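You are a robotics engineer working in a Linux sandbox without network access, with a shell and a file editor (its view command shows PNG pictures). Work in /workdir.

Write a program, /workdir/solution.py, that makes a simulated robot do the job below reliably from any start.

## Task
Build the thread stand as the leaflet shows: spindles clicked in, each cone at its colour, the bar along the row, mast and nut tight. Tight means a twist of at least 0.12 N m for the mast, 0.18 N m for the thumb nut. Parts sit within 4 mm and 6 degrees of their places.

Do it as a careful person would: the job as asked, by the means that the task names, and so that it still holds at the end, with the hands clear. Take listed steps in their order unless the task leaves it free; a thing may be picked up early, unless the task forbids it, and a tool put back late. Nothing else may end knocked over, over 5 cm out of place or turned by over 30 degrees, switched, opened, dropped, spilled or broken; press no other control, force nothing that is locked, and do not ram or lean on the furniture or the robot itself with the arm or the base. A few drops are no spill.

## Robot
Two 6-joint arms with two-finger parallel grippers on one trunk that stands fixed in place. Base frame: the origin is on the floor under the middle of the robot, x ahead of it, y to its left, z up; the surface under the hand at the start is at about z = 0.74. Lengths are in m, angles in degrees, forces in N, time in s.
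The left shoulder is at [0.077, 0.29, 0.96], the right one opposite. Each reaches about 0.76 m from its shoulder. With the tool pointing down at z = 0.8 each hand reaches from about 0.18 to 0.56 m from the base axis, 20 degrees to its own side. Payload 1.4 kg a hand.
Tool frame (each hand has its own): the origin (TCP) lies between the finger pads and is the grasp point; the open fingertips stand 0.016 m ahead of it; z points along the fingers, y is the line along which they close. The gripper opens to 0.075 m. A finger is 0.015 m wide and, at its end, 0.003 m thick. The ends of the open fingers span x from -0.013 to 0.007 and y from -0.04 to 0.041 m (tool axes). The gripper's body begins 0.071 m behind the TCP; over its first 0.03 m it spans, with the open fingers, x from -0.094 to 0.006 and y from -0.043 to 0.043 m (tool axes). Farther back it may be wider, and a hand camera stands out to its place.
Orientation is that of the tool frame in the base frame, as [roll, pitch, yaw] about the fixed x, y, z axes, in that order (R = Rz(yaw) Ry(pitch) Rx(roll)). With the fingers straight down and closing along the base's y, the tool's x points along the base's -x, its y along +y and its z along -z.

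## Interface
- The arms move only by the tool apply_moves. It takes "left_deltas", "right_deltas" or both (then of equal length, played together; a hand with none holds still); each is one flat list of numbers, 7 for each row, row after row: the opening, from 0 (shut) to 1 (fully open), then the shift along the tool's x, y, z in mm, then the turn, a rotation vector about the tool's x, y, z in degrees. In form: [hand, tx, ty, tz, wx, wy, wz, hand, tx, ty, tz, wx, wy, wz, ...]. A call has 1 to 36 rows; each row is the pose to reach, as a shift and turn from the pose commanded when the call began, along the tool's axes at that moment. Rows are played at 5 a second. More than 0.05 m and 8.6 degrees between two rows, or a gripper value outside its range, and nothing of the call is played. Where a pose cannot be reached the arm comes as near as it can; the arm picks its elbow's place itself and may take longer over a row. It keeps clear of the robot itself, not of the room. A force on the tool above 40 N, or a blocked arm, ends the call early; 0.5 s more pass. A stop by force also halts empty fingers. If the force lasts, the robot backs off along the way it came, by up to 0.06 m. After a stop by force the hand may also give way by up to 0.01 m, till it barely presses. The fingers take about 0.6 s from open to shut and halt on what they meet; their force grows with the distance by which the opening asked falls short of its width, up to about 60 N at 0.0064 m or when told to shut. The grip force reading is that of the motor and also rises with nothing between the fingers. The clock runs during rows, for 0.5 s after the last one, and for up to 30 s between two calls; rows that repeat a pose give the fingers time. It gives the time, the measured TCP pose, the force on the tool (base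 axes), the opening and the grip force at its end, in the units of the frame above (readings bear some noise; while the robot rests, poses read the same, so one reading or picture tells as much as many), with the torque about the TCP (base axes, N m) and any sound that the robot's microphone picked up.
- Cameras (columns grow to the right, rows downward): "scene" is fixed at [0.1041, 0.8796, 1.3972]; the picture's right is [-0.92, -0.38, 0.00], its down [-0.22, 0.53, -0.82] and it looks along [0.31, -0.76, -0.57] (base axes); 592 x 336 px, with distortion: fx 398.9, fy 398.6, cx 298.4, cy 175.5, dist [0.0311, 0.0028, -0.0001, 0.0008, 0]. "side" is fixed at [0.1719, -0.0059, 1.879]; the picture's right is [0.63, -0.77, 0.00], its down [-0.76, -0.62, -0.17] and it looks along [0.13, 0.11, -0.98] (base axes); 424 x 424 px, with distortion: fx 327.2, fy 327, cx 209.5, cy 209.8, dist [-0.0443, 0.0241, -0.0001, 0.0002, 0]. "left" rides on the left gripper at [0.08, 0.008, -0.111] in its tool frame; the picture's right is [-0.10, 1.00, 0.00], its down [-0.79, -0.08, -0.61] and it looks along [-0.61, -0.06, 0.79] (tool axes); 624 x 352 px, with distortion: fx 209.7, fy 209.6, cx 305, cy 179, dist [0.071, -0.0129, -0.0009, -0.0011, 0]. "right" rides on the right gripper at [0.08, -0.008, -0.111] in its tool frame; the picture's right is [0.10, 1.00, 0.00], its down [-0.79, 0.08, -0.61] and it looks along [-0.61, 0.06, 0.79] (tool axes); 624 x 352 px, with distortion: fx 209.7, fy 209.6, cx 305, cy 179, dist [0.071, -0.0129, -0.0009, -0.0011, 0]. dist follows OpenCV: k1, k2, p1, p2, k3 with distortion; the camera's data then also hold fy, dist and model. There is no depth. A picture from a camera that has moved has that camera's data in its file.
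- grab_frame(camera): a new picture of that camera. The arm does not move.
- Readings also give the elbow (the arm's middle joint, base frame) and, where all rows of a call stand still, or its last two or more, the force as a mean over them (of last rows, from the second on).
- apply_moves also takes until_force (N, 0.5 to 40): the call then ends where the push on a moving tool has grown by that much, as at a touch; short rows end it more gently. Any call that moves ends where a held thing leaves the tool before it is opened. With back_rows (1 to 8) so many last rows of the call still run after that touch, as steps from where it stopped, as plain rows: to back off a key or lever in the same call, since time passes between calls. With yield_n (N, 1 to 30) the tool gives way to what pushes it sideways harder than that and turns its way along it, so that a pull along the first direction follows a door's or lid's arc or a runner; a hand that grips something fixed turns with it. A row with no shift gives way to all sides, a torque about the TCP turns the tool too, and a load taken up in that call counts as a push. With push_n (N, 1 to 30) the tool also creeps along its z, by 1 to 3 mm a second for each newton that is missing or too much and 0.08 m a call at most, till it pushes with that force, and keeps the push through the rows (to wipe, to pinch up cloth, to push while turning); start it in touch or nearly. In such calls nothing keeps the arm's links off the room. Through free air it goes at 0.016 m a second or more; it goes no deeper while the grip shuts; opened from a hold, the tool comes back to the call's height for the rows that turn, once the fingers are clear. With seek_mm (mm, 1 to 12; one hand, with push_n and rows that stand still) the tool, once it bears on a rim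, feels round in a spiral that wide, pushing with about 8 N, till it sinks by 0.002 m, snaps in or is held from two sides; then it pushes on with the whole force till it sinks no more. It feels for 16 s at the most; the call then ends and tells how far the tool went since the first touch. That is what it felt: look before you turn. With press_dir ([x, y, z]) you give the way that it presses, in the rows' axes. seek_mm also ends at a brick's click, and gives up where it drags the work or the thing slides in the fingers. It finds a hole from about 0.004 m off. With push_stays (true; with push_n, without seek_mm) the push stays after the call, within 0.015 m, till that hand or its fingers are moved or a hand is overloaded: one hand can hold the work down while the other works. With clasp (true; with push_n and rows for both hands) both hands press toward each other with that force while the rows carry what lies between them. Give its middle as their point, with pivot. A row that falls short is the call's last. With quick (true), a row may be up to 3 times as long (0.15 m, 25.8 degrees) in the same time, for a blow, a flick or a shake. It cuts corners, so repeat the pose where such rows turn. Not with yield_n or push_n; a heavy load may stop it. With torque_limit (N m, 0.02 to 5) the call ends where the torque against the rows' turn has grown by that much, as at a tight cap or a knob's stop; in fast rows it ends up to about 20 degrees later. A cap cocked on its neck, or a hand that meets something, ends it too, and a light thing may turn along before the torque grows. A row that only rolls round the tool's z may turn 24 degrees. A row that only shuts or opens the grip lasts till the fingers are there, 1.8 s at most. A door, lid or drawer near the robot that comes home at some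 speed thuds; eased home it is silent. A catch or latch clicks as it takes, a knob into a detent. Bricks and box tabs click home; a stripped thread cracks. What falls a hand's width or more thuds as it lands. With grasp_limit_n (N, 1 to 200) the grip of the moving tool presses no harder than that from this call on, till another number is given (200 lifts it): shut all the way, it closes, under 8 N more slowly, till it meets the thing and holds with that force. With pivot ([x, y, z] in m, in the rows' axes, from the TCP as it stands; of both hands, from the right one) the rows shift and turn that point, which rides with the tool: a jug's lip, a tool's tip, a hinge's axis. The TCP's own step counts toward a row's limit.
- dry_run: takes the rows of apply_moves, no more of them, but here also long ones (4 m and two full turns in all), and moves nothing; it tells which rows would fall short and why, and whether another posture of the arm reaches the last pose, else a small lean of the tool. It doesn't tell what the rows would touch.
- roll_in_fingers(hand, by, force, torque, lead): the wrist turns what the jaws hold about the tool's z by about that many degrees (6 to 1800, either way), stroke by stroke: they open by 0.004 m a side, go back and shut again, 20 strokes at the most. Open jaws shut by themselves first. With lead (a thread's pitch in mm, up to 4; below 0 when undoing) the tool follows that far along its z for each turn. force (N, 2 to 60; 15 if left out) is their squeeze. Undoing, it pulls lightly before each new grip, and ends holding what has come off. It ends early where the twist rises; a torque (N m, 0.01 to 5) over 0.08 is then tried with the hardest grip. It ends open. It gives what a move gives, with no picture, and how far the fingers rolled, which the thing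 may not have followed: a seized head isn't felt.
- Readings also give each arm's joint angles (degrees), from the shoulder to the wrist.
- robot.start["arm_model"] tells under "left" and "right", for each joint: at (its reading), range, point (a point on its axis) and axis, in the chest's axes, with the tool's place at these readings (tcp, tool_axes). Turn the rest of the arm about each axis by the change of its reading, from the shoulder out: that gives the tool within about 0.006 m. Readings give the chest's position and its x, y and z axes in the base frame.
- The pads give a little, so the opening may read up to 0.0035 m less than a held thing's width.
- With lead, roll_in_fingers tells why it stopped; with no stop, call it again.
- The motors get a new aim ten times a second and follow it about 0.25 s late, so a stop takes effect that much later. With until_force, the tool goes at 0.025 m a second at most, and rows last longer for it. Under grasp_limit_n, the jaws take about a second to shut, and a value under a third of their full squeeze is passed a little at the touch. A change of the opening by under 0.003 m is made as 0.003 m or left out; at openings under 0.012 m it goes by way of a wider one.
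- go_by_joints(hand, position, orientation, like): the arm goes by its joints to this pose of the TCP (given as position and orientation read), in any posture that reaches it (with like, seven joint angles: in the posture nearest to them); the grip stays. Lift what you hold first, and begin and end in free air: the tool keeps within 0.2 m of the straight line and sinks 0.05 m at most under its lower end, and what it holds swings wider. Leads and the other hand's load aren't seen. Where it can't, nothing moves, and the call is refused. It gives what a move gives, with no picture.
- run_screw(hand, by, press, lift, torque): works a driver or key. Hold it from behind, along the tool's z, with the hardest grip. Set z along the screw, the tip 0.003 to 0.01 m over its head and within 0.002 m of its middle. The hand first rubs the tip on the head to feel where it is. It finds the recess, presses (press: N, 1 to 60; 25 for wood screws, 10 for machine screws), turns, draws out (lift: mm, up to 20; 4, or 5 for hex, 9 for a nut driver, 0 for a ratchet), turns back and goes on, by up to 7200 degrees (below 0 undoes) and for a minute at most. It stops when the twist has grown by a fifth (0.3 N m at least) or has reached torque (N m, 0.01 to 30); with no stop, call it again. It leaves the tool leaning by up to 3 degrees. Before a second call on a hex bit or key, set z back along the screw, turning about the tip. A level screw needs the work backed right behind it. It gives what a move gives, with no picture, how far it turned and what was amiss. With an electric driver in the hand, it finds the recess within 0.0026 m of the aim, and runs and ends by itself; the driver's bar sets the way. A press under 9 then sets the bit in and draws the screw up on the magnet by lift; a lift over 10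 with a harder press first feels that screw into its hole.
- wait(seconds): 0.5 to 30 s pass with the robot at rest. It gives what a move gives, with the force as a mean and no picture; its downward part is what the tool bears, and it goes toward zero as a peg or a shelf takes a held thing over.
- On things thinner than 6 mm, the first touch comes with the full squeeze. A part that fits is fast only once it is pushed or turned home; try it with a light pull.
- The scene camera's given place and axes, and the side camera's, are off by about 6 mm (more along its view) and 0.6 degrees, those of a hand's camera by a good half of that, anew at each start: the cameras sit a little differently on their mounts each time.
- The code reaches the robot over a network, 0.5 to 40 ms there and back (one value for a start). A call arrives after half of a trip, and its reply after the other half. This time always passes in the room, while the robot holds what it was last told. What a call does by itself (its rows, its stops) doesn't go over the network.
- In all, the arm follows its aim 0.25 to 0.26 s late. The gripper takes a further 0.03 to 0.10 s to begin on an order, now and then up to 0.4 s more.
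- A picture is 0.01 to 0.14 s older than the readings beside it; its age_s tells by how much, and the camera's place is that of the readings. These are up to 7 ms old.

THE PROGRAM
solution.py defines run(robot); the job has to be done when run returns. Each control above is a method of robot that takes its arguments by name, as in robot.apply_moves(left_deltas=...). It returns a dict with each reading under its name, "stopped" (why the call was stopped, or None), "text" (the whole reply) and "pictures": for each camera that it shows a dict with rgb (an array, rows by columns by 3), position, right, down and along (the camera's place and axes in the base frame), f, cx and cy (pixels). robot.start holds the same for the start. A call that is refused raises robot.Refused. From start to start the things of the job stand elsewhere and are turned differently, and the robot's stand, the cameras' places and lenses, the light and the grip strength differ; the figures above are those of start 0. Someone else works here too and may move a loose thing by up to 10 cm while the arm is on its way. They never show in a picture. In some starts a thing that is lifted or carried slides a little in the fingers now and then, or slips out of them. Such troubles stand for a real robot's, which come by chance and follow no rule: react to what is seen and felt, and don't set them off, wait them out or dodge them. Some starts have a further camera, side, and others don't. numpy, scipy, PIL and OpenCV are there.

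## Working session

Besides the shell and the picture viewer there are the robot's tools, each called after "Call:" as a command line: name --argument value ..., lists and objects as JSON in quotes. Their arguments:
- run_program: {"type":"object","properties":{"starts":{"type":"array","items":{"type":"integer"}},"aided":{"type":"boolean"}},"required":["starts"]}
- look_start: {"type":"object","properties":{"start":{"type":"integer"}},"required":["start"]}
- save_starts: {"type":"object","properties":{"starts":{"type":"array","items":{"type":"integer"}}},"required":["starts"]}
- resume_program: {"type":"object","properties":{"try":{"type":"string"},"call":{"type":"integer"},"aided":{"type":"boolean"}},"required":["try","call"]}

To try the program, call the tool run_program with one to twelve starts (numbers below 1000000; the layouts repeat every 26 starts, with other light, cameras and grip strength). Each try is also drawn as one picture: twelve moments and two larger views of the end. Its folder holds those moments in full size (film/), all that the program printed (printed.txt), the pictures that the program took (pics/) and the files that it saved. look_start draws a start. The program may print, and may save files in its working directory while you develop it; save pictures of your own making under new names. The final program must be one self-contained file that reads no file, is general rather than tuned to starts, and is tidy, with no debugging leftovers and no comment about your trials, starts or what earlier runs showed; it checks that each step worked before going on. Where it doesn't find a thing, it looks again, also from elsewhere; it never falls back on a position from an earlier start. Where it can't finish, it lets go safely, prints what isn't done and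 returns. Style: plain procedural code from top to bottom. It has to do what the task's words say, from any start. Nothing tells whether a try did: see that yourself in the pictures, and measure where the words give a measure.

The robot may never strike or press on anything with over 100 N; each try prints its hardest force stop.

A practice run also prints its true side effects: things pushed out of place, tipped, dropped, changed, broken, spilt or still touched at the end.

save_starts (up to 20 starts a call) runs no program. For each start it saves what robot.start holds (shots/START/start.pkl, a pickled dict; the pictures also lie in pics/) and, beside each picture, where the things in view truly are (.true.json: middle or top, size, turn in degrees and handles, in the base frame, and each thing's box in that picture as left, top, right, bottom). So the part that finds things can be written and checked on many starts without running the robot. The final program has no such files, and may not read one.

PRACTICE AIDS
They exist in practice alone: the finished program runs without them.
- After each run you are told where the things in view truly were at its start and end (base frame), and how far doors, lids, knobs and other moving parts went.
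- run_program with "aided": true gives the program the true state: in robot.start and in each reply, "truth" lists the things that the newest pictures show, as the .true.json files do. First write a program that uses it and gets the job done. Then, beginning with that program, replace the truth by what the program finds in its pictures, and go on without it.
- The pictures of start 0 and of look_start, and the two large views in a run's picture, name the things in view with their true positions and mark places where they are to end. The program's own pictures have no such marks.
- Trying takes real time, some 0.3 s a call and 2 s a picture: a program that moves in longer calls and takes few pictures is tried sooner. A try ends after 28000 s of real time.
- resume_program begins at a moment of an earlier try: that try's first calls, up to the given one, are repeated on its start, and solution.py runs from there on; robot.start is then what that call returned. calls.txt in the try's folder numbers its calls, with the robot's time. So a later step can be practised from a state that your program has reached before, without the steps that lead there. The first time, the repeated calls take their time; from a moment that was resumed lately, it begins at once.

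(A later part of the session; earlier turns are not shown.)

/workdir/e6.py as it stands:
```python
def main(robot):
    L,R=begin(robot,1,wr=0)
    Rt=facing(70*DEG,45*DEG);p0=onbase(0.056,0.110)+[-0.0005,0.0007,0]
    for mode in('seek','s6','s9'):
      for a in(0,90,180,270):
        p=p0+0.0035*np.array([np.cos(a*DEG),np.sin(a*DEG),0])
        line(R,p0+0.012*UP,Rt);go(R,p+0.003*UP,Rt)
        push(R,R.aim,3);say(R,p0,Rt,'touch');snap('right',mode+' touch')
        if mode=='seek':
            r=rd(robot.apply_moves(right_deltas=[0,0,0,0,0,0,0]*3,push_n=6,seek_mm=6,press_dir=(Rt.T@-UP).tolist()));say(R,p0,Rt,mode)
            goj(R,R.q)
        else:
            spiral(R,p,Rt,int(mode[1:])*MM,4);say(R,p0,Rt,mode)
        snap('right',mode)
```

View /workdir/runs/042_start1/film.png

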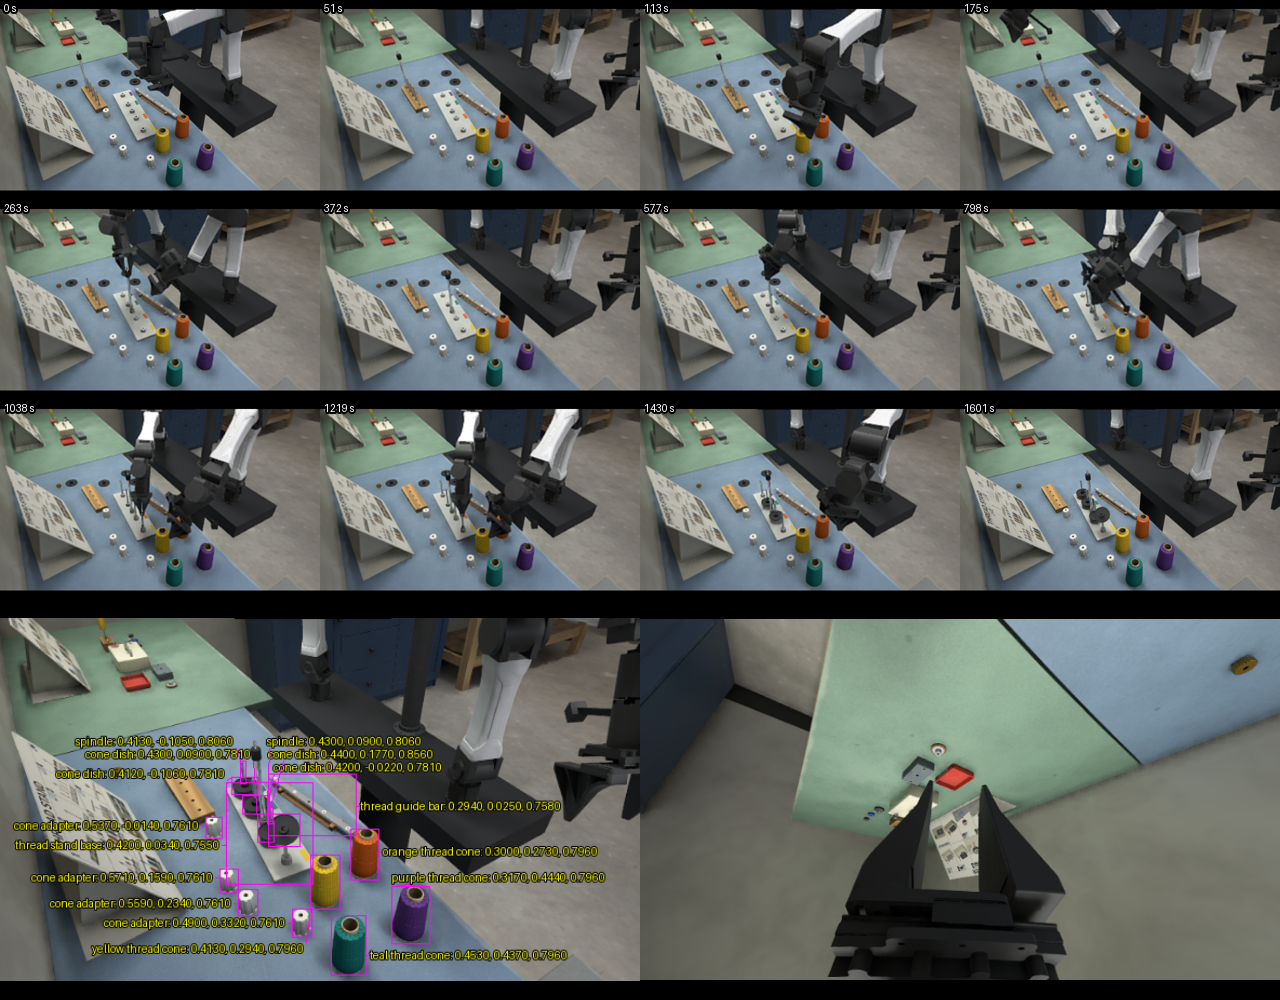

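```bash
cd /workdir; ls runs/042_start1 runs/042_start1/pics | head -30; grep -v "score\|in rack\|calibrated" runs/042_start1/log.txt | cut -c1-200 | head -190
```

```text
runs/042_start1:
calls.txt
film
film.png
log.pkl
log.txt
pics
printed.txt
solution.py

runs/042_start1/pics:
000_left.json
000_left.png
000_right.json
000_right.png
000_scene.json
000_scene.png
000_side.json
000_side.png
008_left.json
008_left.png
010_left.json
010_left.png
013_left.json
013_left.png
015_left.json
015_left.png
018_left.json
018_left.png
020_left.json
  59  181.2 plan mast [ 547.11 -284.28  750.  ] 0.0 cost 0.7
  59  181.2 TAKE mast None right pitch 35 lean 0 draw 0 yaw 2
  61  199.5    borne rack 0.33 mast 0.79
  61  199.5   at hover [-8.79 -0.74  4.95]
  63  202.0    borne rack 0.40 mast 0.77
  63  202.0   at 30 [1.02 0.21 1.25]
  67  208.1    borne rack 0.83 mast 0.76
  67  208.1   at 0 [ 2.39 -0.34 -1.69] [ 0.64 -2.53 -2.91]
  72  214.5    borne rack 0.83 mast 0.76
  72  214.5   at 0 [-2.03 -0.04 -2.44] [ 0.29 -1.94 -2.47]
  75  217.8    borne rack 0.83 mast 0.74
  75  217.8   at 0 [ 0.06 -0.18 -0.18] [ 0.31 -1.86 -2.54]
  78  222.7    borne mast 0.71
  78  222.7   held 0.021 [-0.16  0.25  0.  ] [-0.24  0.94  0.  ]
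  78  222.7 ASSEMBLE mast 0.0 yaw 81 cost 0.4
  81  241.3   watcher [-209.13  120.74   64.7 ] merit 5.6 99
  83  241.3    borne base 0.83/0.76 mast 0.73/0.63
  83  241.3   way [  1.72  -1.81 -26.83] miss 10.11 askew [-1.09 -0.53] hold [-1.35 -0.15  0.48] [ 0.05 -0.68  0.01]
  86  243.8    borne base 0.90/0.76 mast 0.70/0.57
  86  243.8   way [-0.64  2.47 -4.91] miss 3.75 askew [ 0.63 -0.46] hold [-1.43 -0.15  0.44] [ 0.   -0.66  0.01]
  89  245.6    borne base 0.90/0.74 mast 0.66/0.64
  89  245.6   way [ 2.25  1.43 -2.72] miss 3.77 askew [ 0.66 -0.79] hold [-1.47 -0.14  0.42] [ 0.06 -0.6   0.01]
  92  247.6    borne base 0.89/0.76 mast 0.62/0.57
  92  247.6   way [ 0.92  0.32 -3.33] miss 2.29 askew [ 0.48 -0.63] hold [-1.71 -0.14  0.6 ] [ 0.03 -0.59  0.01]
  98  254.0    borne base 0.89/0.76 mast 0.66/0.61
  98  254.0   way [-0.73 -0.82 -3.78] miss 0.50 askew [ 0.38 -0.47] hold [-1.89 -0.16  0.69] [ 0.05 -0.55  0.02]
 101  256.8    borne base 0.90/0.75 mast 0.67/0.54
 101  256.8   DIPPED mast [0. 0.] [0.79 0.01 1.43] [-1.  -0.2 -1. ]
 104  259.2    borne base 0.89/0.75 mast 0.67/0.63
 104  259.2   way [-1.27 -1.65 -5.21] miss 0.58 askew [ 0.13 -0.28] hold [-1.49 -0.16  0.45] [ 0.1  -0.64  0.01]
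 110  265.6    borne base 0.90/0.73 mast 0.69/0.53
 110  265.6   way [-2.    0.46 -3.36] miss 1.55 askew [ 0.53 -0.34] hold [-1.5  -0.13  0.43] [ 0.06 -0.57  0.01]
 114  269.0    borne base 0.89/0.74 mast 0.70/0.60
 114  269.0   way [-0.84 -0.75 -3.64] miss 0.35 askew [ 0.34 -0.45] hold [-1.85 -0.17  0.62] [ 0.06 -0.58  0.02]
 117  271.8    borne base 0.90/0.73 mast 0.70/0.48
 117  271.8   DIPPED mast [0. 0.] [0.1  0.27 6.57] [-2.1 -0.5 -0.6]
 121  287.4   lowered to 19.0 [2.16 2.18 3.04] [3.5 2.7 1.2]
 123  293.5   first stroke 100 [ 2.33 -4.01  0.26] [-0.8  -0.3  -1.9   0.04  0.08 -0.01]
 124  293.5    borne base 0.80 mast 0.78
 126  296.0    borne base 0.81 mast 0.81
 126  296.0   pull lifted 0.6 [ 0.72 -0.12  0.75] [ 0.2 -1.2 -4. ] [-5.23  2.33  7.06]
 129  302.1 TIGHTEN mast right pitch 45 from 101 to -19
 132  312.7    borne base 0.80 mast 0.51
 132  312.7   at hover [-0.36  7.52 -4.29]
 134  314.5    borne base 0.81 mast 0.47
 134  314.5   at 30 [ 0.67  4.7  -0.31]
 139  322.4    borne base 0.82 mast 0.62
 139  322.4   at 0 [-0.89  3.43 -0.6 ] [ 3.22 -1.69  0.93]
 143  327.3    borne base 0.87 mast 0.61
 143  327.3   at 0 [ 0.33  0.08 -0.67] [ 2.27 -2.52  0.69]
 145  330.2 PRINT mast: the fingers did not close on the mast
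 174  403.9 TIGHTEN mast right pitch 45 from 101 to -19
 177  423.0    borne base 0.80 mast 0.56
 177  423.0   at hover [ 1.11 -2.51  0.06]
 179  424.9    borne base 0.81 mast 0.66
 179  424.9   at 30 [ 1.61 -9.74  0.56]
 182  429.9    borne base 0.85 mast 0.71
 182  429.9   at 0 [ 0.76  0.61 -0.44] [ 0.21 -0.94  0.01]
 184  436.9   stroke [ 0.2  -1.8   0.1   0.08  0.11  0.02] 0.0209 z 4.2 []
 187  443.6    borne base 0.85 mast 0.67
 190  452.0   stroke [2.1  0.8  0.7  0.13 0.33 0.01] 0.021 z 2.9 []
 193  458.7    borne base 0.85 mast 0.61
 196  467.2   stroke [ 3.1  -0.8   0.1  -0.02  0.08 -0.03] 0.0208 z 1.4 []
 199  473.9    borne base 0.84 mast 0.61
 202  482.4   stroke [ 1.   -2.2   0.1  -0.05 -0.05  0.07] 0.0208 z 1.2 []
 205  489.1    borne base 0.84 mast 0.64
 208  497.6   stroke [3.4  1.4  1.3  0.11 0.14 0.01] 0.0209 z 0.8 []
 211  504.3    borne base 0.85 mast 0.58
 214  512.8   stroke [ 2.9  -0.1   0.2   0.15  0.11  0.  ] 0.0209 z 0.8 []
 217  519.5    borne base 0.84 mast 0.63
 220  527.9   stroke [2.2  0.3  0.2  0.   0.13 0.03] 0.0209 z 0.5 []
 223  534.6    borne base 0.84 mast 0.62
 228  546.6   stroke [ 1.7  -2.7  -0.8  -0.06  0.09  0.02] 0.0208 z -0.1 []
 231  553.3    borne base 0.85 mast 0.69
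 234  561.8   stroke [ 2.2  -2.2  -0.6   0.11  0.05  0.02] 0.0209 z -0.4 []
 237  568.4    borne base 0.85 mast 0.63
 240  577.0   stroke [ 1.8  -2.1  -1.    0.    0.01  0.02] 0.0208 z -0.8 []
 243  583.7    borne base 0.85 mast 0.67
 246  592.2   stroke [ 1.6  -2.3  -1.5   0.16  0.15  0.1 ] 0.0208 z -1.2 []
 249  598.9    borne base 0.85 mast 0.65
 252  607.4   stroke [ 2.2  -3.3   0.4   0.    0.    0.32] 0.0208 z -1.5 []
 255  614.2    borne base 0.85 mast 0.69
 258  622.6   stroke [ 2.8  -1.8  -0.6   0.06  0.03  0.31] 0.0208 z -2.0 []
 261  626.5    borne base 0.00 mast 0.68
 261  626.5   SEATED mast [ 0.02  0.05 -0.73] [-0.08 -0.44 -0.11]
 261  626.5 plan spindle [ 547.02 -238.84  750.  ] 0.056 cost 0.9
 261  626.5 TAKE spindle None right pitch 40 lean 0 draw 0 yaw 37
 263  635.6    borne rack 0.88 spindle 0.68
 263  635.6   at hover [ 2.69 -0.06  0.85]
 265  638.4    borne rack 0.91 spindle 0.67
 265  638.4   at 30 [-2.06 -0.5   2.23]
 267  641.7    borne rack 0.93 spindle 0.73
 267  641.7   at 0 [-0.81  0.48  1.15] [-1.07 -2.1  -2.64]
 270  647.0    borne spindle 0.59
 270  647.0   held 0.007 [ 0.46 -0.09 -1.38] [ 0.17 -0.17 -0.  ]
 270  647.0 ASSEMBLE spindle 0.056 yaw 65 cost 0.2
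 273  662.7   watcher [-170.75  170.75   64.7 ] merit 5.6 118
 275  662.7    borne base 0.93/0.79 spindle 0.74/0.76
 275  662.7   way [ -3.82   5.22 -41.09] miss 15.26 askew [ 0.69 -0.44] hold [-0.41  0.03 -0.31] [-0.    0.11 -0.  ]
 278  666.2    borne base 0.89/0.80 spindle 0.65/0.70
 278  666.2   way [-1.91  1.54 -4.99] miss 2.66 askew [ 0.1 -0.1] hold [-1.1  -0.05 -1.51] [-0.01 -0.42  0.  ]
 282  669.5    borne base 0.90/0.78 spindle 0.64/0.64
 282  669.5   way [-1.1  -1.12 -4.09] miss 0.48 askew [-0.54 -0.38] hold [-0.87 -0.15 -0.27] [ 0.04 -0.66  0.01]
 285  672.3    borne base 0.85/0.76 spindle 0.65/0.68
 285  672.3   DIPPED spindle [0. 0.] [-0.05 -0.41 -0.39] [ 0.  -1.3  0.7]
 288  674.7    borne base 0.89/0.78 spindle 0.71/0.73
 288  674.7   way [-3.1  -2.03 -9.28] miss 0.29 askew [-0.37  0.11] hold [-0.52 -0.02  0.51] [-0.   -0.22 -0.  ]
 292  678.0    borne base 0.86/0.76 spindle 0.64/0.71
 292  678.0   way [-0.54 -0.2  -2.42] miss 0.51 askew [ 0.03 -0.66] hold [-0.99 -0.15  0.17] [ 0.02 -0.21  0.01]
 295  680.8    borne base 0.83/0.76 spindle 0.67/0.56
 295  680.8   DIPPED spindle [0. 0.] [-0.44 -0.06  2.3 ] [-0.2 -0.5 -0.5]
 299  696.3   lowered to 18.0 [ 0.97 -0.58  1.17] [-1.4 -0.1 -0.5]
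 300  697.8   press 12 [ 0.2   0.5   7.5   0.04 -0.03 -0.01] []
 301  699.1   press 19 [-0.1  -0.9  16.2  -0.05  0.   -0.01] []
 302  700.5 !! heard: snap
 302  700.5   press 26 [-0.5  -1.3  22.3  -0.01  0.08 -0.03] ['snap']
 306  707.5    borne base 0.88 spindle 0.70
 306  707.5   SEATED spindle [-0.28  0.32 -1.15] [-0.31  1.98 -0.12]
 306  707.5 plan spindle [ 544.24 -102.78  750.  ] -0.056 cost 1.8
 306  707.5 TAKE spindle None left pitch 50 lean 0 draw 0 yaw -10
 311  730.5    borne rack 0.85 spindle 0.86
 311  730.5   at hover [2.59 0.6  1.27]
 313  733.5    borne rack 0.92 spindle 0.74
 313  733.5   at 30 [0.28 1.41 0.95]
 315  736.6    borne rack 0.91 spindle 0.81
 315  736.6   at 0 [-2.73  1.21  2.5 ] [ 3.7  -0.32 -3.15]
 317  738.3    borne rack 0.91 spindle 0.82
 317  738.3   at 0 [-2.49  0.31  0.52] [ 2.99  0.59 -3.16]
 321  743.2    borne rack 0.91 spindle 0.85
 321  743.2   at 0 [-0.48  0.6   1.01] [ 3.62  0.54 -3.22]
 324  748.5    borne spindle 0.74
 324  748.5   held 0.007 [-0.35 -0.08 -0.25] [0.05 0.62 0.  ]
 324  748.5 ASSEMBLE spindle -0.056 yaw -51 cost 0.2
 327  767.0   watcher [-170.75 -170.75   64.7 ] merit 5.8 119
 329  767.0    borne base 0.88/0.77 spindle 0.78/0.41
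 329  767.0   way [  3.04  -7.11 -39.29] miss 20.85 askew [0.39 0.11] hold [-2.25 -0.02 -0.28] [ 0.25 -0.53  0.01]
 332  770.3    borne base 0.91/0.78 spindle 0.74/0.54
 332  770.3   way [ 1.85 -0.69 -6.75] miss 4.96 askew [ 0.08 -0.5 ] hold [-2.78  0.04  0.99] [ 0.13 -0.89 -0.  ]
 335  772.3    borne base 0.92/0.79 spindle 0.73/0.52
 335  772.3   way [-3.63  1.37 -7.21] miss 0.77 askew [-0.01  0.08] hold [-3.06  0.02  0.31] [ 0.16 -0.97 -0.  ]
 339  775.7    borne base 0.89/0.77 spindle 0.81/0.67
 339  775.7   way [-2.63  0.89 -4.74] miss 0.73 askew [ 0.09 -0.13] hold [-2.82  0.04  0.47] [ 0.18 -1.26 -0.  ]
 342  778.5    borne base 0.91/0.77 spindle 0.76/0.70
 342  778.5   DIPPED spindle [0. 0.] [-0.65  0.28 -0.35] [-1.   1.3  1.2]
 345  780.9    borne base 0.92/0.76 spindle 0.76/0.46
 345  780.9   way [-4.76  2.46 -9.47] miss 1.33 askew [0.1  0.37] hold [-3.09  0.06 -0.47] [ 0.12 -0.76 -0.01]
 349  784.2    borne base 0.90/0.77 spindle 0.76/0.57
 349  784.2   way [-1.96  0.71 -5.19] miss 0.27 askew [-0.08 -0.33] hold [-2.82  0.06  0.41] [ 0.15 -1.04 -0.01]
 352  787.0    borne base 0.92/0.78 spindle 0.76/0.71
 352  787.0   DIPPED spindle [0. 0.] [-0.32 -0.27  1.66] [ 0.3 -0.6 -0.6]
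 355  789.4    borne base 0.91/0.76 spindle 0.72/0.58
 355  789.4   way [-2.59  0.36 -7.09] miss 0.95 askew [0.07 0.08] hold [-3.2   0.07  0.54] [ 0.06 -1.07 -0.01]
 359  792.8    borne base 0.89/0.77 spindle 0.78/0.61
 359  792.8   way [-2.16  0.32 -4.41] miss 0.62 askew [-0.07 -0.25] hold [-2.63  0.04  0.66] [ 0.18 -0.99 -0.  ]
 365  799.2    borne base 0.89/0.76 spindle 0.78/0.51
 365  799.2   way [-1.11  1.63 -4.07] miss 1.03 askew [ 0.08 -0.55] hold [-2.68  0.09  0.84] [ 0.1  -0.84 -0.01]
 371  805.6    borne base 0.87/0.76 spindle 0.78/0.56
 371  805.6   way [-2.3   0.16 -3.89] miss 0.91 askew [-0.3  -0.42] hold [-2.55  0.02  0.58] [ 0.17 -0.74 -0.  ]
 374  807.4    borne base 0.88/0.76 spindle 0.79/0.62
 374  807.4   way [-1.95  1.02 -4.02] miss 0.43 askew [ 0.04 -0.36] hold [-2.68  0.05  0.53] [ 0.16 -0.96 -0.01]
 377  810.2    borne base 0.89/0.74 spindle 0.75/0.56
 377  810.2   DIPPED spindle [1.4 0. ] [-2.29  2.05 -2.2 ] [-1.5  1.   1.9]
 380  812.6    borne base 0.91/0.76 spindle 0.73/0.49
 380  812.6   way [ -7.61   5.09 -13.88] miss 3.58 askew [0.44 0.83] hold [-3.05  0.01  1.27] [ 0.25 -0.86  0.  ]
 383  814.6    borne base 0.88/0.76 spindle 0.72/0.56
 383  814.6   way [-2.75  0.23 -7.03] miss 1.04 askew [-0.05 -0.12] hold [-2.85  0.02  0.47] [ 0.13 -0.79 -0.  ]
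 387  817.9    borne base 0.90/0.76 spindle 0.80/0.56
 387  817.9   way [-2.29  0.92 -4.9 ] miss 0.30 askew [ 0.15 -0.17] hold [-2.94  0.03  0.62] [ 0.18 -1.03 -0.  ]
 390  820.7    borne base 0.89/0.77 spindle 0.76/0.60
 390  820.7   DIPPED spindle [-1.4  0. ] [-0.31 -0.5   3.14] [-0.7 -0.4 -1. ]
 394  834.0   lowered to 18.0 [0.81 0.19 0.27] [1.1 0.2 0.4]
 395  835.6   press 12 [-2.1   0.6   9.7   0.1   0.05 -0.02] []
 396  836.9   press 19 [-4.7   3.3  20.3   0.29  0.25 -0.01] []
 397  838.3   press 26 [-5.6   3.   24.6   0.24  0.21  0.03] []
 398  839.6 !! heard: snap
 398  839.6   press 32 [-3.5   5.2  28.4   0.06  0.37 -0.02] ['snap']
 402  846.6    borne base 0.86 spindle 0.80
 402  846.6   SEATED spindle [-0.49  0.35 -0.7 ] [ 0.15 -0.45 -0.02]
 402  846.6 plan spindle [ 545.65 -151.39  750.  ] 0.14 cost 0.6
 402  846.6 TAKE spindle None right pitch 20 lean 0 draw 0 yaw 67
 406  862.4    borne rack 0.87 spindle 0.50
 406  862.4   at hover [2.5  2.42 0.26]
 408  865.3    borne rack 0.87 spindle 0.62
 408  865.3   at 30 [ 0.67 -0.51 -0.7 ]
 411  869.9    borne rack 0.88 spindle 0.66
 411  869.9   at 0 [-0.49 -1.72  0.63] [-3.66 -0.32 -2.68]
 413  871.6    borne rack 0.88 spindle 0.64
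 413  871.6   at 0 [ 0.16 -0.17  0.24] [-3.5  -0.16 -3.15]
 416  876.9    borne spindle 0.41
 416  876.9   held 0.007 [ 0.71 -0.19 -0.4 ] [ 0.44 -0.63  0.  ]
```

```bash
cd /workdir; grep -v "score\|in rack\|calibrated\|borne" runs/042_start1/log.txt | cut -c1-170 | awk '$1>=416'
```

```text
 416  876.9   held 0.007 [ 0.71 -0.19 -0.4 ] [ 0.44 -0.63  0.  ]
 416  876.9 ASSEMBLE spindle 0.14 yaw 27 cost 0.1
 419  893.3   watcher [-120.74  209.13   64.7 ] merit 5.6 66
 421  893.3   way [  6.34   2.74 -38.52] miss 22.86 askew [ 1.36 -2.23] hold [ 0.   -0.14  0.06] [ 0.08  1.6  -0.  ]
 424  896.5   way [-1.18 -1.22 -8.5 ] miss 2.58 askew [ 0.34 -0.66] hold [ 0.55 -0.14  1.62] [-0.19  2.12  0.  ]
 428  899.9   way [-1.55 -0.86 -2.48] miss 0.52 askew [ 0.32 -0.94] hold [ 0.7  -0.19  0.36] [ 0.13  1.96 -0.02]
 431  902.7   DIPPED spindle [0. 0.] [-0.12 -0.04  1.53] [0.4 0.1 0.4]
 434  905.1   way [-2.74 -1.61 -5.54] miss 0.47 askew [ 0.54 -0.92] hold [ 0.98 -0.15  1.32] [-0.01  2.51 -0.01]
 440  911.5   way [-0.53 -0.45 -1.62] miss 0.20 askew [ 0.57 -0.98] hold [ 0.76 -0.18  0.4 ] [ 0.02  1.86 -0.01]
 443  914.3   DIPPED spindle [0. 0.] [-0.03  0.02  1.16] [ 0.7  1.4 -0.8]
 446  916.8   way [-0.56 -0.4  -3.6 ] miss 1.11 askew [ 0.59 -1.09] hold [ 0.75 -0.2   1.28] [-0.03  2.41 -0.01]
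 449  918.6   way [-2.09 -1.15 -3.4 ] miss 0.69 askew [ 0.47 -0.6 ] hold [ 0.72 -0.18  0.98] [-0.1   2.12 -0.01]
 455  925.0   way [-1.63 -1.19 -2.39] miss 0.85 askew [-0.22  0.1 ] hold [ 0.14 -0.22 -0.06] [ 0.14  0.98 -0.01]
 458  926.8   way [-0.56 -0.79 -0.49] miss 0.76 askew [ 0.35 -0.94] hold [ 1.23 -0.11 -2.06] [ 0.1   2.05 -0.01]
 463  931.7   way [-0.9  -0.74 -4.05] miss 0.90 askew [ 0.17 -0.31] hold [ 0.42 -0.2  -1.11] [ 0.04  1.7  -0.01]
 468  936.6   way [-0.61 -0.4  -5.71] miss 2.09 askew [ 0.57 -0.73] hold [ 0.58 -0.18  1.28] [-0.1   2.18 -0.  ]
 474  943.1   way [-1.97 -0.7  -2.18] miss 1.03 askew [-0.1   0.13] hold [ 0.11 -0.26 -0.11] [ 0.2   0.99 -0.01]
 477  945.9   DIPPED spindle [1.4 0. ] [-0.1  -0.11  2.3 ] [ 0.4 -0.5 -0.1]
 481  960.2   lowered to 18.0 [0.88 0.25 0.62] [0.7 0.7 0. ]
 482  961.5   press 12 [1.   0.5  9.3  0.01 0.01 0.04] []
 483  962.9   press 19 [-0.1   1.2  14.4   0.   -0.03  0.  ] []
 484  964.2   press 26 [-0.2   0.6  21.7   0.02 -0.02  0.  ] []
 485  965.6   press 32 [ 0.    0.3  25.8   0.07 -0.03  0.01] []
 486  966.9 !! heard: snap
 486  966.9   press 38 [ 0.5  -0.1  30.8   0.18  0.   -0.01] ['snap']
 490  973.7   SEATED spindle [-0.28  0.05  1.13] [1.52 1.26 0.06]
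 490  973.7 plan spindle [ 545.25 -192.89  750.  ] -0.14 cost 0.5
 490  973.7 TAKE spindle None right pitch 35 lean 0 draw 0 yaw 12
 492  977.8   at hover [1.12 2.33 0.93]
 494  980.6   at 30 [1.31 0.32 0.71]
 497  985.2   at 0 [0.58 0.2  0.58] [ 0.97 -0.41 -2.2 ]
 500  990.5   held 0.007 [ 0.17 -0.3  -2.09] [ 0.18  0.06 -0.  ]
 500  990.5 ASSEMBLE spindle -0.14 yaw 50 cost 0.5
 502 1002.9   watcher [-141.27  244.69  150.23] merit 4.1 45
 504 1002.9   way [  2.4    1.38 -39.21] miss 12.90 askew [ 1.52 -1.6 ] hold [ 1.37 -0.23 -1.48] [ 0.22  1.92 -0.03]
 507 1006.1   way [-1.1   1.03 -3.62] miss 1.97 askew [ 0.93 -0.24] hold [ 1.95 -0.2  -1.86] [ 0.11  2.15 -0.02]
 513 1012.5   way [-1.33 -0.69 -5.08] miss 0.64 askew [ 0.8  -0.31] hold [ 2.22 -0.18 -1.34] [-0.07  2.38 -0.02]
 516 1015.3   DIPPED spindle [0. 0.] [ 0.18 -0.42 -0.99] [-0.2 -0.7  1.1]
 519 1017.7   way [ -2.14  -2.76 -10.72] miss 0.19 askew [-0.03 -0.29] hold [ 2.46 -0.09 -0.29] [ 0.46  2.17 -0.03]
 524 1022.6   way [-0.16  0.66 -2.28] miss 1.28 askew [ 0.72 -0.51] hold [ 1.98 -0.17 -1.31] [ 0.13  2.   -0.02]
 530 1029.0   way [ 1.59  1.31 -2.43] miss 2.84 askew [ 0.71 -1.13] hold [ 2.27 -0.14 -0.61] [ 0.48  2.05 -0.04]
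 536 1035.5   way [-1.41 -0.89 -3.03] miss 0.80 askew [ 0.69 -0.32] hold [ 2.03 -0.17 -1.72] [-0.08  2.2  -0.01]
 539 1037.5   way [-2.14 -1.78 -6.96] miss 0.74 askew [ 1.08 -0.38] hold [ 2.54 -0.15  0.29] [-0.36  2.76  0.  ]
 542 1040.3   DIPPED spindle [0. 0.] [-1.9  -1.76 -6.85] [-0.1  0.   2.2]
 545 1042.7   way [ -2.45  -3.14 -13.62] miss 0.19 askew [-0.45  0.36] hold [ 2.19 -0.13  3.06] [ 0.06  1.58 -0.02]
 548 1044.7   way [-1.33  0.1  -8.26] miss 2.14 askew [ 0.72 -0.06] hold [ 2.25 -0.12  3.39] [-0.33  1.94  0.  ]
 554 1051.1   way [-1.03  0.37 -6.02] miss 1.87 askew [0.53 0.08] hold [ 1.93 -0.15  3.39] [-0.37  1.54  0.  ]
 560 1057.5   way [-1.19  0.36 -5.87] miss 1.81 askew [0.44 0.13] hold [ 1.88 -0.1   3.17] [-0.42  1.37  0.  ]
 566 1064.0   way [-1.15  0.15 -5.52] miss 1.52 askew [ 0.49 -0.05] hold [ 2.06 -0.09  3.  ] [-0.36  1.55  0.01]
 572 1070.4   way [-1.09  0.51 -5.83] miss 1.95 askew [ 0.72 -0.1 ] hold [ 2.03 -0.09  3.26] [-0.5   1.72  0.01]
 578 1076.8   way [-1.    0.4  -5.42] miss 1.75 askew [ 0.71 -0.35] hold [ 2.19 -0.12  2.92] [-0.35  1.86  0.01]
 582 1083.3 PRINT spindle: the spindle cannot be lined up
 618 1170.9 ASSEMBLE spindle -0.14 yaw 50 cost 0.3
 621 1192.9   watcher [-141.27  244.69  150.23] merit 4.1 49
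 623 1192.9   way [  1.85   1.55 -37.12] miss 12.28 askew [ 0.36 -1.39] hold [ 1.63 -0.28  3.39] [ 0.32  2.27 -0.04]
 626 1196.1   way [-1.4   0.64 -5.05] miss 1.93 askew [0.45 0.52] hold [ 1.95 -0.14  2.96] [-0.15  1.72 -0.01]
 632 1202.5   way [-1.05  0.06 -4.38] miss 1.17 askew [0.67 0.36] hold [ 2.03 -0.1   3.  ] [-0.42  1.96  0.01]
 638 1208.9   way [-0.6   0.21 -4.24] miss 1.30 askew [ 0.79 -0.03] hold [ 2.04 -0.16  3.27] [-0.17  2.38 -0.01]
 644 1215.3   way [-1.28 -0.72 -2.04] miss 0.88 askew [-0.36  0.67] hold [ 1.53 -0.16  2.9 ] [-0.02  0.96 -0.01]
 650 1221.8   way [-1.09  0.03 -2.95] miss 0.91 askew [0.39 0.43] hold [ 2.04 -0.11  2.94] [-0.34  1.67  0.  ]
 653 1224.6   DIPPED spindle [0. 0.] [-0.89 -0.12  3.21] [-1.  -1.1  0.6]
 656 1232.9   lowered to 18.0 [0.73 0.72 4.68] [-0.1 -1.  -0.5]
 657 1234.5   press 12 [ 0.    0.4   8.8  -0.02 -0.02 -0.01] []
 658 1236.0 !! heard: snap
 658 1236.0   press 19 [-3.9  -5.1  17.8   0.45 -0.1  -0.01] ['snap']
 662 1242.9   SEATED spindle [-0.13  0.49  0.64] [0.58 2.5  0.12]
 662 1242.9 plan dish [ 603.38 -408.05  740.  ] 0.056 cost 0.9
 662 1242.9 TAKE dish None right pitch 40 lean 0 draw 0 yaw -11
 664 1256.9   at hover [ 2.9  -1.42  9.15]
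 666 1260.7   at 30 [-0.4  -0.28  1.62]
 670 1266.8   at 0 [-0.07 -0.56  1.03] [-0.54  0.74 -4.24]
 673 1272.6   held 0.0186 [ 0.98  0.02 -0.01] [-0.21 -0.31  0.01]
 673 1272.6 ASSEMBLE dish 0.056 yaw 67 cost 0.4
 676 1287.4   watcher [-209.13  120.74   64.7 ] merit 5.8 132
 678 1287.4   way [  3.48   3.8  -40.86] miss 11.03 askew [ 2.48 -0.61] hold [ 2.06  0.06 -0.48] [-0.65  2.1   0.04]
 681 1290.8   way [-1.13 -0.25 -8.62] miss 0.87 askew [ 0.33 -0.09] hold [ 1.24 -0.03 -0.19] [-0.72  2.24  0.05]
 686 1295.7   way [-1.11 -0.75 -3.88] miss 0.45 askew [ 0.34 -0.31] hold [ 1.42  0.08 -0.28] [-0.79  2.05  0.05]
 689 1298.5   DIPPED dish [0. 0.] [0.88 0.25 4.7 ] [ 0.1 -1.   1. ]
 692 1309.9   lowered to 85.9 [0.28 0.16 0.36] [-0.1 -1.  -0.5]
 693 1313.3   lowered to 58.9 [1.13 0.32 0.83] [ 0.3 -0.6 -0.8]
 694 1316.6   lowered to 32.0 [1.23 0.77 1.27] [0.4 0.  0.6]
 697 1323.5   SEATED dish [-0.1  -0.17  1.06] [0.21 0.1  0.26]
 697 1323.5 plan dish [ 289.7  -215.52  740.  ] -0.056 cost 1.4
 697 1323.5 TAKE dish None left pitch 40 lean 0 draw 0 yaw -66
 702 1346.8   at hover [ 4.01  1.3  -2.87]
 704 1350.2   at 30 [ 1.06  1.46 -0.56]
 706 1353.2   at 0 [0.63 0.43 0.24] [-4.22 -1.8   2.07]
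 709 1359.0   held 0.0185 [0.37 0.13 0.14] [-0.72 -0.71  0.01]
 709 1359.0 ASSEMBLE dish -0.056 yaw -101 cost 0.9
 712 1384.4   watcher [-233.25  -62.5    64.7 ] merit 5.2 161
 714 1384.4   way [  0.4   -1.72 -41.58] miss 7.33 askew [0.79 0.7 ] hold [ 0.63  0.16 -0.17] [ 0.11 -1.27  0.01]
 717 1387.8   way [-1.27 -0.89 -6.06] miss 1.38 askew [-0.37  0.17] hold [ 0.73 -0.03 -0.28] [-0.04 -1.01  0.04]
 722 1392.7   way [-0.76 -0.15 -3.24] miss 0.42 askew [-0.23 -0.24] hold [ 1.07 -0.04 -0.44] [-0.08 -0.96 -0.01]
 725 1395.5   DIPPED dish [0. 0.] [ 0.9  -0.9   4.26] [0.3 0.6 0.3]
 729 1409.3   lowered to 85.8 [ 0.05 -0.8  -0.07] [-0.6  0.4 -0.2]
 730 1412.5   lowered to 58.9 [ 0.69 -0.15 -0.99] [0.1 0.5 0.4]
 731 1415.6   lowered to 32.0 [ 0.99 -0.58  0.37] [ 0.   0.6 -0.5]
 734 1422.5   SEATED dish [-0.01 -0.05 -1.08] [-0.11  0.2  -0.01]
 734 1422.5 plan dish [ 289.72 -329.94  740.  ] 0.14 cost 0.5
 734 1422.5 TAKE dish None right pitch 25 lean 0 draw 0 yaw -47
 739 1439.9   at hover [-0.19  2.28  1.3 ]
 741 1443.6   at 30 [ 1.15 -1.05 -0.12]
 743 1446.6   at 0 [ 0.23 -1.04  0.11] [ 0.77 -1.7   1.2 ]
 746 1452.4   held 0.0178 [ 1.18 -0.   -0.37] [-0.37 -0.31  0.02]
 746 1452.4 ASSEMBLE dish 0.14 yaw 27 cost 0.2
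 749 1468.4   watcher [-62.5  233.25  64.7 ] merit 5.8 101
 751 1468.4   way [  5.34   0.14 -38.71] miss 11.64 askew [ 0.44 -0.42] hold [ 2.1   0.08 -1.02] [-0.72  0.24 -0.  ]
 754 1471.6   way [-1.07 -0.19 -8.71] miss 1.16 askew [ 0.17 -0.03] hold [ 1.84  0.06 -0.87] [-0.71  0.21  0.03]
 760 1478.1   way [-0.7  -0.13 -3.44] miss 0.30 askew [ 0.55 -0.53] hold [ 1.61  0.1  -0.72] [-0.79  0.16  0.03]
 763 1480.9   DIPPED dish [0. 0.] [1.26 0.77 3.9 ] [-0.5 -0.5 -0.4]
 767 1495.2   lowered to 88.3 [0.76 0.59 1.32] [ 0.7  0.  -0.6]
 768 1498.3   lowered to 62.7 [0.73 0.23 1.11] [ 0.8  0.2 -1. ]
 769 1501.4   lowered to 37.2 [0.83 1.3  1.42] [-1.  -0.8 -0.3]
 772 1508.1   SEATED dish [-0.45  0.07 -0.64] [ 0.26 -0.25 -0.61]
 772 1508.1 plan dish [ 446.9  -302.49  740.  ] -0.14 cost 0.9
 772 1508.1 TAKE dish None right pitch 40 lean 0 draw 0 yaw -0
 774 1514.0   at hover [0.61 0.96 1.03]
 776 1517.7   at 30 [-0.53 -0.37  0.2 ]
 778 1520.7   at 0 [-0.61  0.2   0.68] [ 0.   -0.52 -0.97]
 781 1526.5   held 0.0186 [0.79 0.   0.08] [-0.08 -0.29  0.02]
 781 1526.5 ASSEMBLE dish -0.14 yaw 60 cost 0.4
 783 1542.9   watcher [-170.75  170.75   64.7 ] merit 5.6 91
 785 1542.9   way [ -1.78   1.57 -43.04] miss 5.07 askew [0.38 0.42] hold [ 2.73 -0.02 -0.9 ] [-0.61  0.34  0.  ]
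 788 1546.3   way [ 3.4   3.35 -5.95] miss 5.78 askew [ 0.5  -0.49] hold [ 0.79  0.11 -0.05] [-0.44  0.62  0.04]
 791 1548.3   way [-0.28  0.57 -8.14] miss 1.69 askew [ 0.39 -0.12] hold [ 0.84  0.1  -0.08] [-0.5   0.6   0.04]
 797 1554.8   way [-0.3  -0.18 -1.48] miss 0.14 askew [ 0.43 -0.48] hold [ 0.85  0.03 -0.11] [-0.47  0.61  0.05]
 801 1558.1   way [-1.49 -0.12 -4.22] miss 1.10 askew [ 0.27 -0.36] hold [ 0.82  0.12 -0.09] [-0.48  0.57  0.05]
 807 1564.6   way [-0.26 -1.42 -4.87] miss 0.85 askew [-0.07 -0.66] hold [ 0.81  0.11 -0.05] [-0.4   0.58  0.04]
 810 1567.4   DIPPED dish [0. 0.] [ 0.68 -0.87  2.73] [-0.4 -0.7 -1. ]
 813 1579.0   lowered to 87.1 [ 4.86  6.47 21.68] [-0.1 -1.5  7.1]
 816 1583.7   SEATED dish [-0.01 -0.02  0.28] [-0.01  0.    0.01]
 824 1600.9   SEATED dish [ 0.12 -0.02 -3.18] [ 0.08  0.29 -0.17]
 824 1600.9 PRINT dish: the dish is not on its seat
```

```bash
cd /workdir; grep -l "seek_mm" *.py old/* runs/*/solution.py 2>/dev/null | head; sed -n 1,12p runs/042_start1/calls.txt | cut -c1-200; ls runs/042_start1/pics | grep png | sed -n 1,30p | tr '\n' ' '; ls -la runs/042_start1/log.pkl; du -sh runs; df -h /workdir | tail -1; cat mont.py; nproc; free -g | head -2
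```

```text
e6.py
runs/020_start1/solution.py
runs/022_start1/solution.py
1 4.2 s apply_moves
2 4.9 s go_by_joints
3 11.2 s apply_moves
4 11.9 s go_by_joints
5 16.2 s apply_moves
6 16.2 s grab_frame
7 20.2 s apply_moves
8 20.2 s grab_frame
9 26.9 s apply_moves
10 26.9 s grab_frame
11 29.9 s apply_moves
12 29.9 s grab_frame
000_left.png 000_right.png 000_scene.png 000_side.png 008_left.png 010_left.png 013_left.png 015_left.png 018_left.png 020_left.png 023_left.png 028_right.png 031_right.png 034_right.png 036_right.png 039_right.png 041_right.png 044_right.png 051_left.png 054_left.png 056_left.png 059_left.png 066_right.png 068_right.png 071_right.png 073_right.png 080_right.png 082_right.png 086_right.png 092_right.png -rw-r--r-- 1 agent agent 3954375 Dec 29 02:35 runs/042_start1/log.pkl
741M	runs
/dev/vda        252G  2.3G   79G   3% /
import sys,cv2,numpy as np,pickle
def mont(ims,cols,scale=1,interp=cv2.INTER_CUBIC):
    ims=[cv2.resize(i,None,fx=scale,fy=scale,interpolation=interp) for i in ims]
    h=max(i.shape[0] for i in ims); w=max(i.shape[1] for i in ims)
    rows=(len(ims)+cols-1)//cols
    o=np.zeros((rows*h,cols*w,3),np.uint8)
    for k,i in enumerate(ims):
        o[(k//cols)*h:(k//cols)*h+i.shape[0],(k%cols)*w:(k%cols)*w+i.shape[1]]=i
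    return o
2
               total        used        free      shared  buff/cache   available
Mem:               3           0           3           0           0           3
```

```bash
cd /workdir; sed -n '500,545p' runs/042_start1/calls.txt | cut -c1-160; ls -la --time-style=full-iso runs/042_start1/pics | sed -n '4p;$p'; ls -la --time-style=full-iso runs/042_start1/ runs/042_start2/ | cut -c30-
```

```text
500 990.6 s grab_frame
501 997.2 s apply_moves
502 1002.9 s apply_moves
503 1002.9 s grab_frame
504 1003.0 s grab_frame
505 1006.1 s apply_moves
506 1006.1 s grab_frame
507 1006.1 s grab_frame
508 1007.9 s apply_moves
509 1009.5 s apply_moves
510 1011.0 s apply_moves
511 1012.5 s apply_moves
512 1012.6 s grab_frame
513 1012.6 s grab_frame
514 1015.3 s apply_moves
515 1015.4 s grab_frame
516 1015.4 s grab_frame
517 1017.7 s apply_moves
518 1017.8 s grab_frame
519 1017.8 s grab_frame
520 1019.5 s apply_moves
521 1021.1 s apply_moves
522 1022.6 s apply_moves
523 1022.6 s grab_frame
524 1022.7 s grab_frame
525 1024.4 s apply_moves
526 1026.0 s apply_moves
527 1027.5 s apply_moves
528 1029.0 s apply_moves
529 1029.1 s grab_frame
530 1029.1 s grab_frame
531 1030.8 s apply_moves
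532 1032.4 s apply_moves
533 1033.9 s apply_moves
534 1035.5 s apply_moves
535 1035.5 s grab_frame
536 1035.5 s grab_frame
537 1037.5 s apply_moves
538 1037.5 s grab_frame
539 1037.6 s grab_frame
540 1040.3 s apply_moves
541 1040.3 s grab_frame
542 1040.4 s grab_frame
543 1042.7 s apply_moves
544 1042.7 s grab_frame
545 1042.8 s grab_frame
-rw-r--r-- 1 agent agent    278 1970-01-01 00:00:00.000000000 +0000 000_left.json
-rw-r--r-- 1 agent agent 243244 1970-01-01 00:00:00.000000000 +0000 881_right.png


4096 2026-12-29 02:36:15.033483894 +0000 .
4096 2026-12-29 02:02:25.249409707 +0000 ..
9675 1970-01-01 00:00:00.000000000 +0000 calls.txt
4096 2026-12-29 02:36:14.961483892 +0000 film
5380 1970-01-01 00:00:00.000000000 +0000 film.png
4375 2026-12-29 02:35:41.917113136 +0000 log.pkl
1685 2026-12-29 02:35:41.918663266 +0000 log.txt
4576 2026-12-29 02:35:41.661154231 +0000 pics
   0 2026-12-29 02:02:22.565030947 +0000 printed.txt
8468 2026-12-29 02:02:22.155996401 +0000 solution.py



4096 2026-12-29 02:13:34.509434168 +0000 .
4096 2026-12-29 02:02:25.249409707 +0000 ..
4034 1970-01-01 00:00:00.000000000 +0000 calls.txt
4096 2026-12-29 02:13:34.489434167 +0000 film
5324 1970-01-01 00:00:00.000000000 +0000 film.png
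8587 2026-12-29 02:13:20.362682339 +0000 log.pkl
7299 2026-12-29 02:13:20.363198159 +0000 log.txt
4096 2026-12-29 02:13:20.269221355 +0000 pics
   0 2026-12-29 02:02:25.737619018 +0000 printed.txt
8468 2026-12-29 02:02:25.256501066 +0000 solution.py
```

```bash
cd /workdir; grep -n "seek_mm" -B12 -A8 e6.py | cut -c1-220 | head -60; for r in 020 022; do echo == $r; cut -c1-260 runs/${r}_start1/printed.txt | grep -i -B2 -A4 "seek\|spiral\|felt\|sank" | head -30; done
```

```text
1-def main(robot):
2-    L,R=begin(robot,1,wr=0)
3-    Rt=facing(70*DEG,45*DEG);p0=onbase(0.056,0.110)+[-0.0005,0.0007,0]
4-    for mode in('seek','s6','s9'):
5-      for a in(0,90,180,270):
6-        p=p0+0.0035*np.array([np.cos(a*DEG),np.sin(a*DEG),0])
7-        line(R,p0+0.012*UP,Rt);go(R,p+0.003*UP,Rt)
8-        push(R,R.aim,3);say(R,p0,Rt,'touch');snap('right',mode+' touch')
9-        if mode=='seek':
10:            r=rd(robot.apply_moves(right_deltas=[0,0,0,0,0,0,0]*3,push_n=6,seek_mm=6,press_dir=(Rt.T@-UP).tolist()));say(R,p0,Rt,mode)
11-            goj(R,R.q)
12-        else:
13-            spiral(R,p,Rt,int(mode[1:])*MM,4);say(R,p0,Rt,mode)
14-        snap('right',mode)
== 020
 right t 754.2 [-2.02 -1.37 -2.46] [-0.4   0.58 -0.07] W [-0.1  -0.7   0.1  -0.04  0.04  0.  ] w 0.007 58.3 
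touch right t 756.7 [ 0.72 -1.14 -1.4 ] [-0.42  0.84  0.  ] W [-0.3   0.5   0.5  -0.03  0.02 -0.01] w 0.007 58.8 
seek right t 774.5 [ 4.32  0.03 -3.15] [0.98 1.2  0.23] W [-5.5  -4.2   6.9  -0.14  0.16  0.  ] w 0.007 58.8 the right tool went since the first touch: [0.0018, 0.0029, -0.0003]
 right t 789.9 [ 0.58 -0.39 -1.21] [-0.1  -0.23 -0.04] W [-0.3   0.1  -0.3  -0.03 -0.06  0.  ] w 0.007 59.6 
touch right t 792.4 [0.45 2.81 1.15] [-0.15 -0.13 -0.11] W [ 2.1   1.1   0.6   0.06 -0.06 -0.01] w 0.007 58.9 
seek right t 810.4 [-6.44  3.24 -2.5 ] [ 1.31 -4.52 -3.83] W [ 4.9  -4.2   7.8   0.1   0.51  0.15] w 0.0068 58.9 the right tool went since the first touch: [-0.0038, -0.0023, -0.0002]
 right t 826.0 [ 2.58  0.49 -0.97] [ 0.1  -0.64  0.08] W [ 1.6   1.6  -1.4   0.04 -0.15  0.02] w 0.007 59.1 
touch right t 828.5 [-1.38  0.75 -0.  ] [-0.01 -0.51  0.2 ] W [ 2.3   0.2   0.5   0.04 -0.15  0.04] w 0.007 59.4 
seek right t 846.5 [-4.8   4.21 -3.02] [ 0.07 -2.13 -1.64] W [-0.1  -4.3   5.2   0.    0.    0.07] w 0.007 59.2 the right tool went since the first touch: [-0.0017, 0.0008, -0.0001]
 right t 861.8 [1.06 1.65 1.74] [ 0.45 -0.34  0.23] W [ 0.3   1.2   0.    0.08  0.   -0.01] w 0.007 58.7 
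touch right t 864.4 [-0.08 -3.32 -1.55] [-0.19  0.    0.2 ] W [ 2.1   2.3   0.4   0.09 -0.06  0.01] w 0.007 57.9 
seek right t 882.2 [-5.09  1.57 -3.54] [ 1.56 -3.51 -0.86] W [-0.6  -3.7   7.8  -0.07  0.13  0.04] w 0.0068 59.4 the right tool went since the first touch: [-0.0022, 0.0019, -0.0003]
 right t 897.7 [-0.98  0.17 -0.21] [0.03 0.28 0.04] W [ 0.1   1.   -0.6   0.04  0.04 -0.01] w 0.007 58.9 
touch right t 900.3 [ 1.95  0.04 -0.42] [-0.1   0.5   0.03] W [ 0.4   1.3  -0.3   0.06 -0.01 -0.01] w 0.007 59.1 
s6 right t 908.1 [ 1.22  0.45 -2.44] [0.25 0.57 0.37] W [0.1  0.   2.4  0.04 0.   0.03] w 0.007 58.8 
 right t 923.5 [ 0.18 -0.8  -1.54] [-0.25  0.01 -0.21] W [ 0.7   0.3  -1.   -0.05 -0.02  0.01] w 0.007 58.4 
== 022
 right t 751.6 [0.34 0.27 0.04] [ 0.18 -0.03  0.05] W [-0.1   0.6   0.3   0.01  0.01  0.  ] w 0.007 59.4 
touch right t 754.1 [3.25 0.04 0.9 ] [0.09 0.18 0.01] W [ 0.6   0.2   1.4   0.    0.01 -0.03] w 0.007 58.2 
seek right t 771.9 [ 4.53  4.   -0.3 ] [ 2.16 -1.26  0.2 ] W [-3.5  -1.6   5.9  -0.06  0.12 -0.04] w 0.007 58.8 the right tool went since the first touch: [0.0003, 0.0047, -0.0001]
 right t 787.5 [-0.26 -0.37 -1.16] [-0.1   0.05 -0.06] W [-0.7  -0.4   0.4  -0.03  0.02 -0.03] w 0.007 58.4 
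touch right t 790.0 [-0.31  2.85  0.8 ] [-0.13  0.19 -0.05] W [ 0.3  -0.7   2.2  -0.03  0.03 -0.02] w 0.007 58.9 
seek right t 807.8 [ 2.79  7.31 -0.44] [ 1.96 -2.52 -0.27] W [-2.5  -0.7   5.   -0.05  0.01 -0.05] w 0.007 59.2 the right tool went since the first touch: [0.0031, 0.0055, 0.0]
 right t 823.5 [-0.17 -0.74 -1.26] [-0.14 -0.05  0.03] W [ 0.3   0.6  -1.3  -0.01  0.01  0.04] w 0.007 59.4 
touch right t 826.1 [-4.26 -0.75  1.13] [-0.18  0.03  0.08] W [ 0.7  -0.1   1.1   0.    0.02 -0.03] w 0.007 59.1 
seek right t 838.5 [ -0.47   0.58 -11.86] [ 1.18 -0.71  0.3 ] W [-1.1  -1.6   3.7  -0.15  0.11  0.  ] w 0.007 59.3 the right tool went since the first touch: [0.0035, 0.0008, -0.0129] | stopped in row 3 (right hand): it sank and bears again, or is held from tw
 right t 854.4 [-0.46 -0.42 -1.09] [-0.04  0.03  0.08] W [ 1.    1.4  -1.1   0.01  0.03  0.04] w 0.007 59.5 
touch right t 856.9 [-0.95 -4.23  0.93] [-0.15  0.13  0.06] W [ 1.1   1.4   1.9   0.03  0.03 -0.02] w 0.007 58.8 
seek right t 866.0 [ -0.17   2.84 -11.6 ] [-0.06  0.11  0.21] W [-1.8  -1.9   3.8  -0.1   0.07  0.  ] w 0.007 59.2 the right tool went since the first touch: [0.0015, 0.0054, -0.0128] | stopped in row 3 (right hand): it sank and bears again, or is held from tw
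 right t 879.0 [ 0.52  0.02 -0.36] [ 0.02 -0.06 -0.08] W [ 0.7   0.1   0.3  -0.01  0.03  0.  ] w 0.007 59.1 
touch right t 881.5 [ 3.43 -0.08  0.61] [-0.1   0.22 -0.1 ] W [ 0.2   0.4   1.4  -0.01  0.02 -0.03] w 0.007 59.1 
s6 right t 889.3 [2.82 0.08 0.15] [0.04 0.49 0.13] W [ 0.9   0.1   3.7  -0.04  0.08 -0.03] w 0.007 58.9 
 right t 901.9 [-0.21 -0.25 -0.67] [-0.06  0.05 -0.12] W [-0.2   0.1   0.1  -0.01  0.01  0.01] w 0.007 58.6 
```

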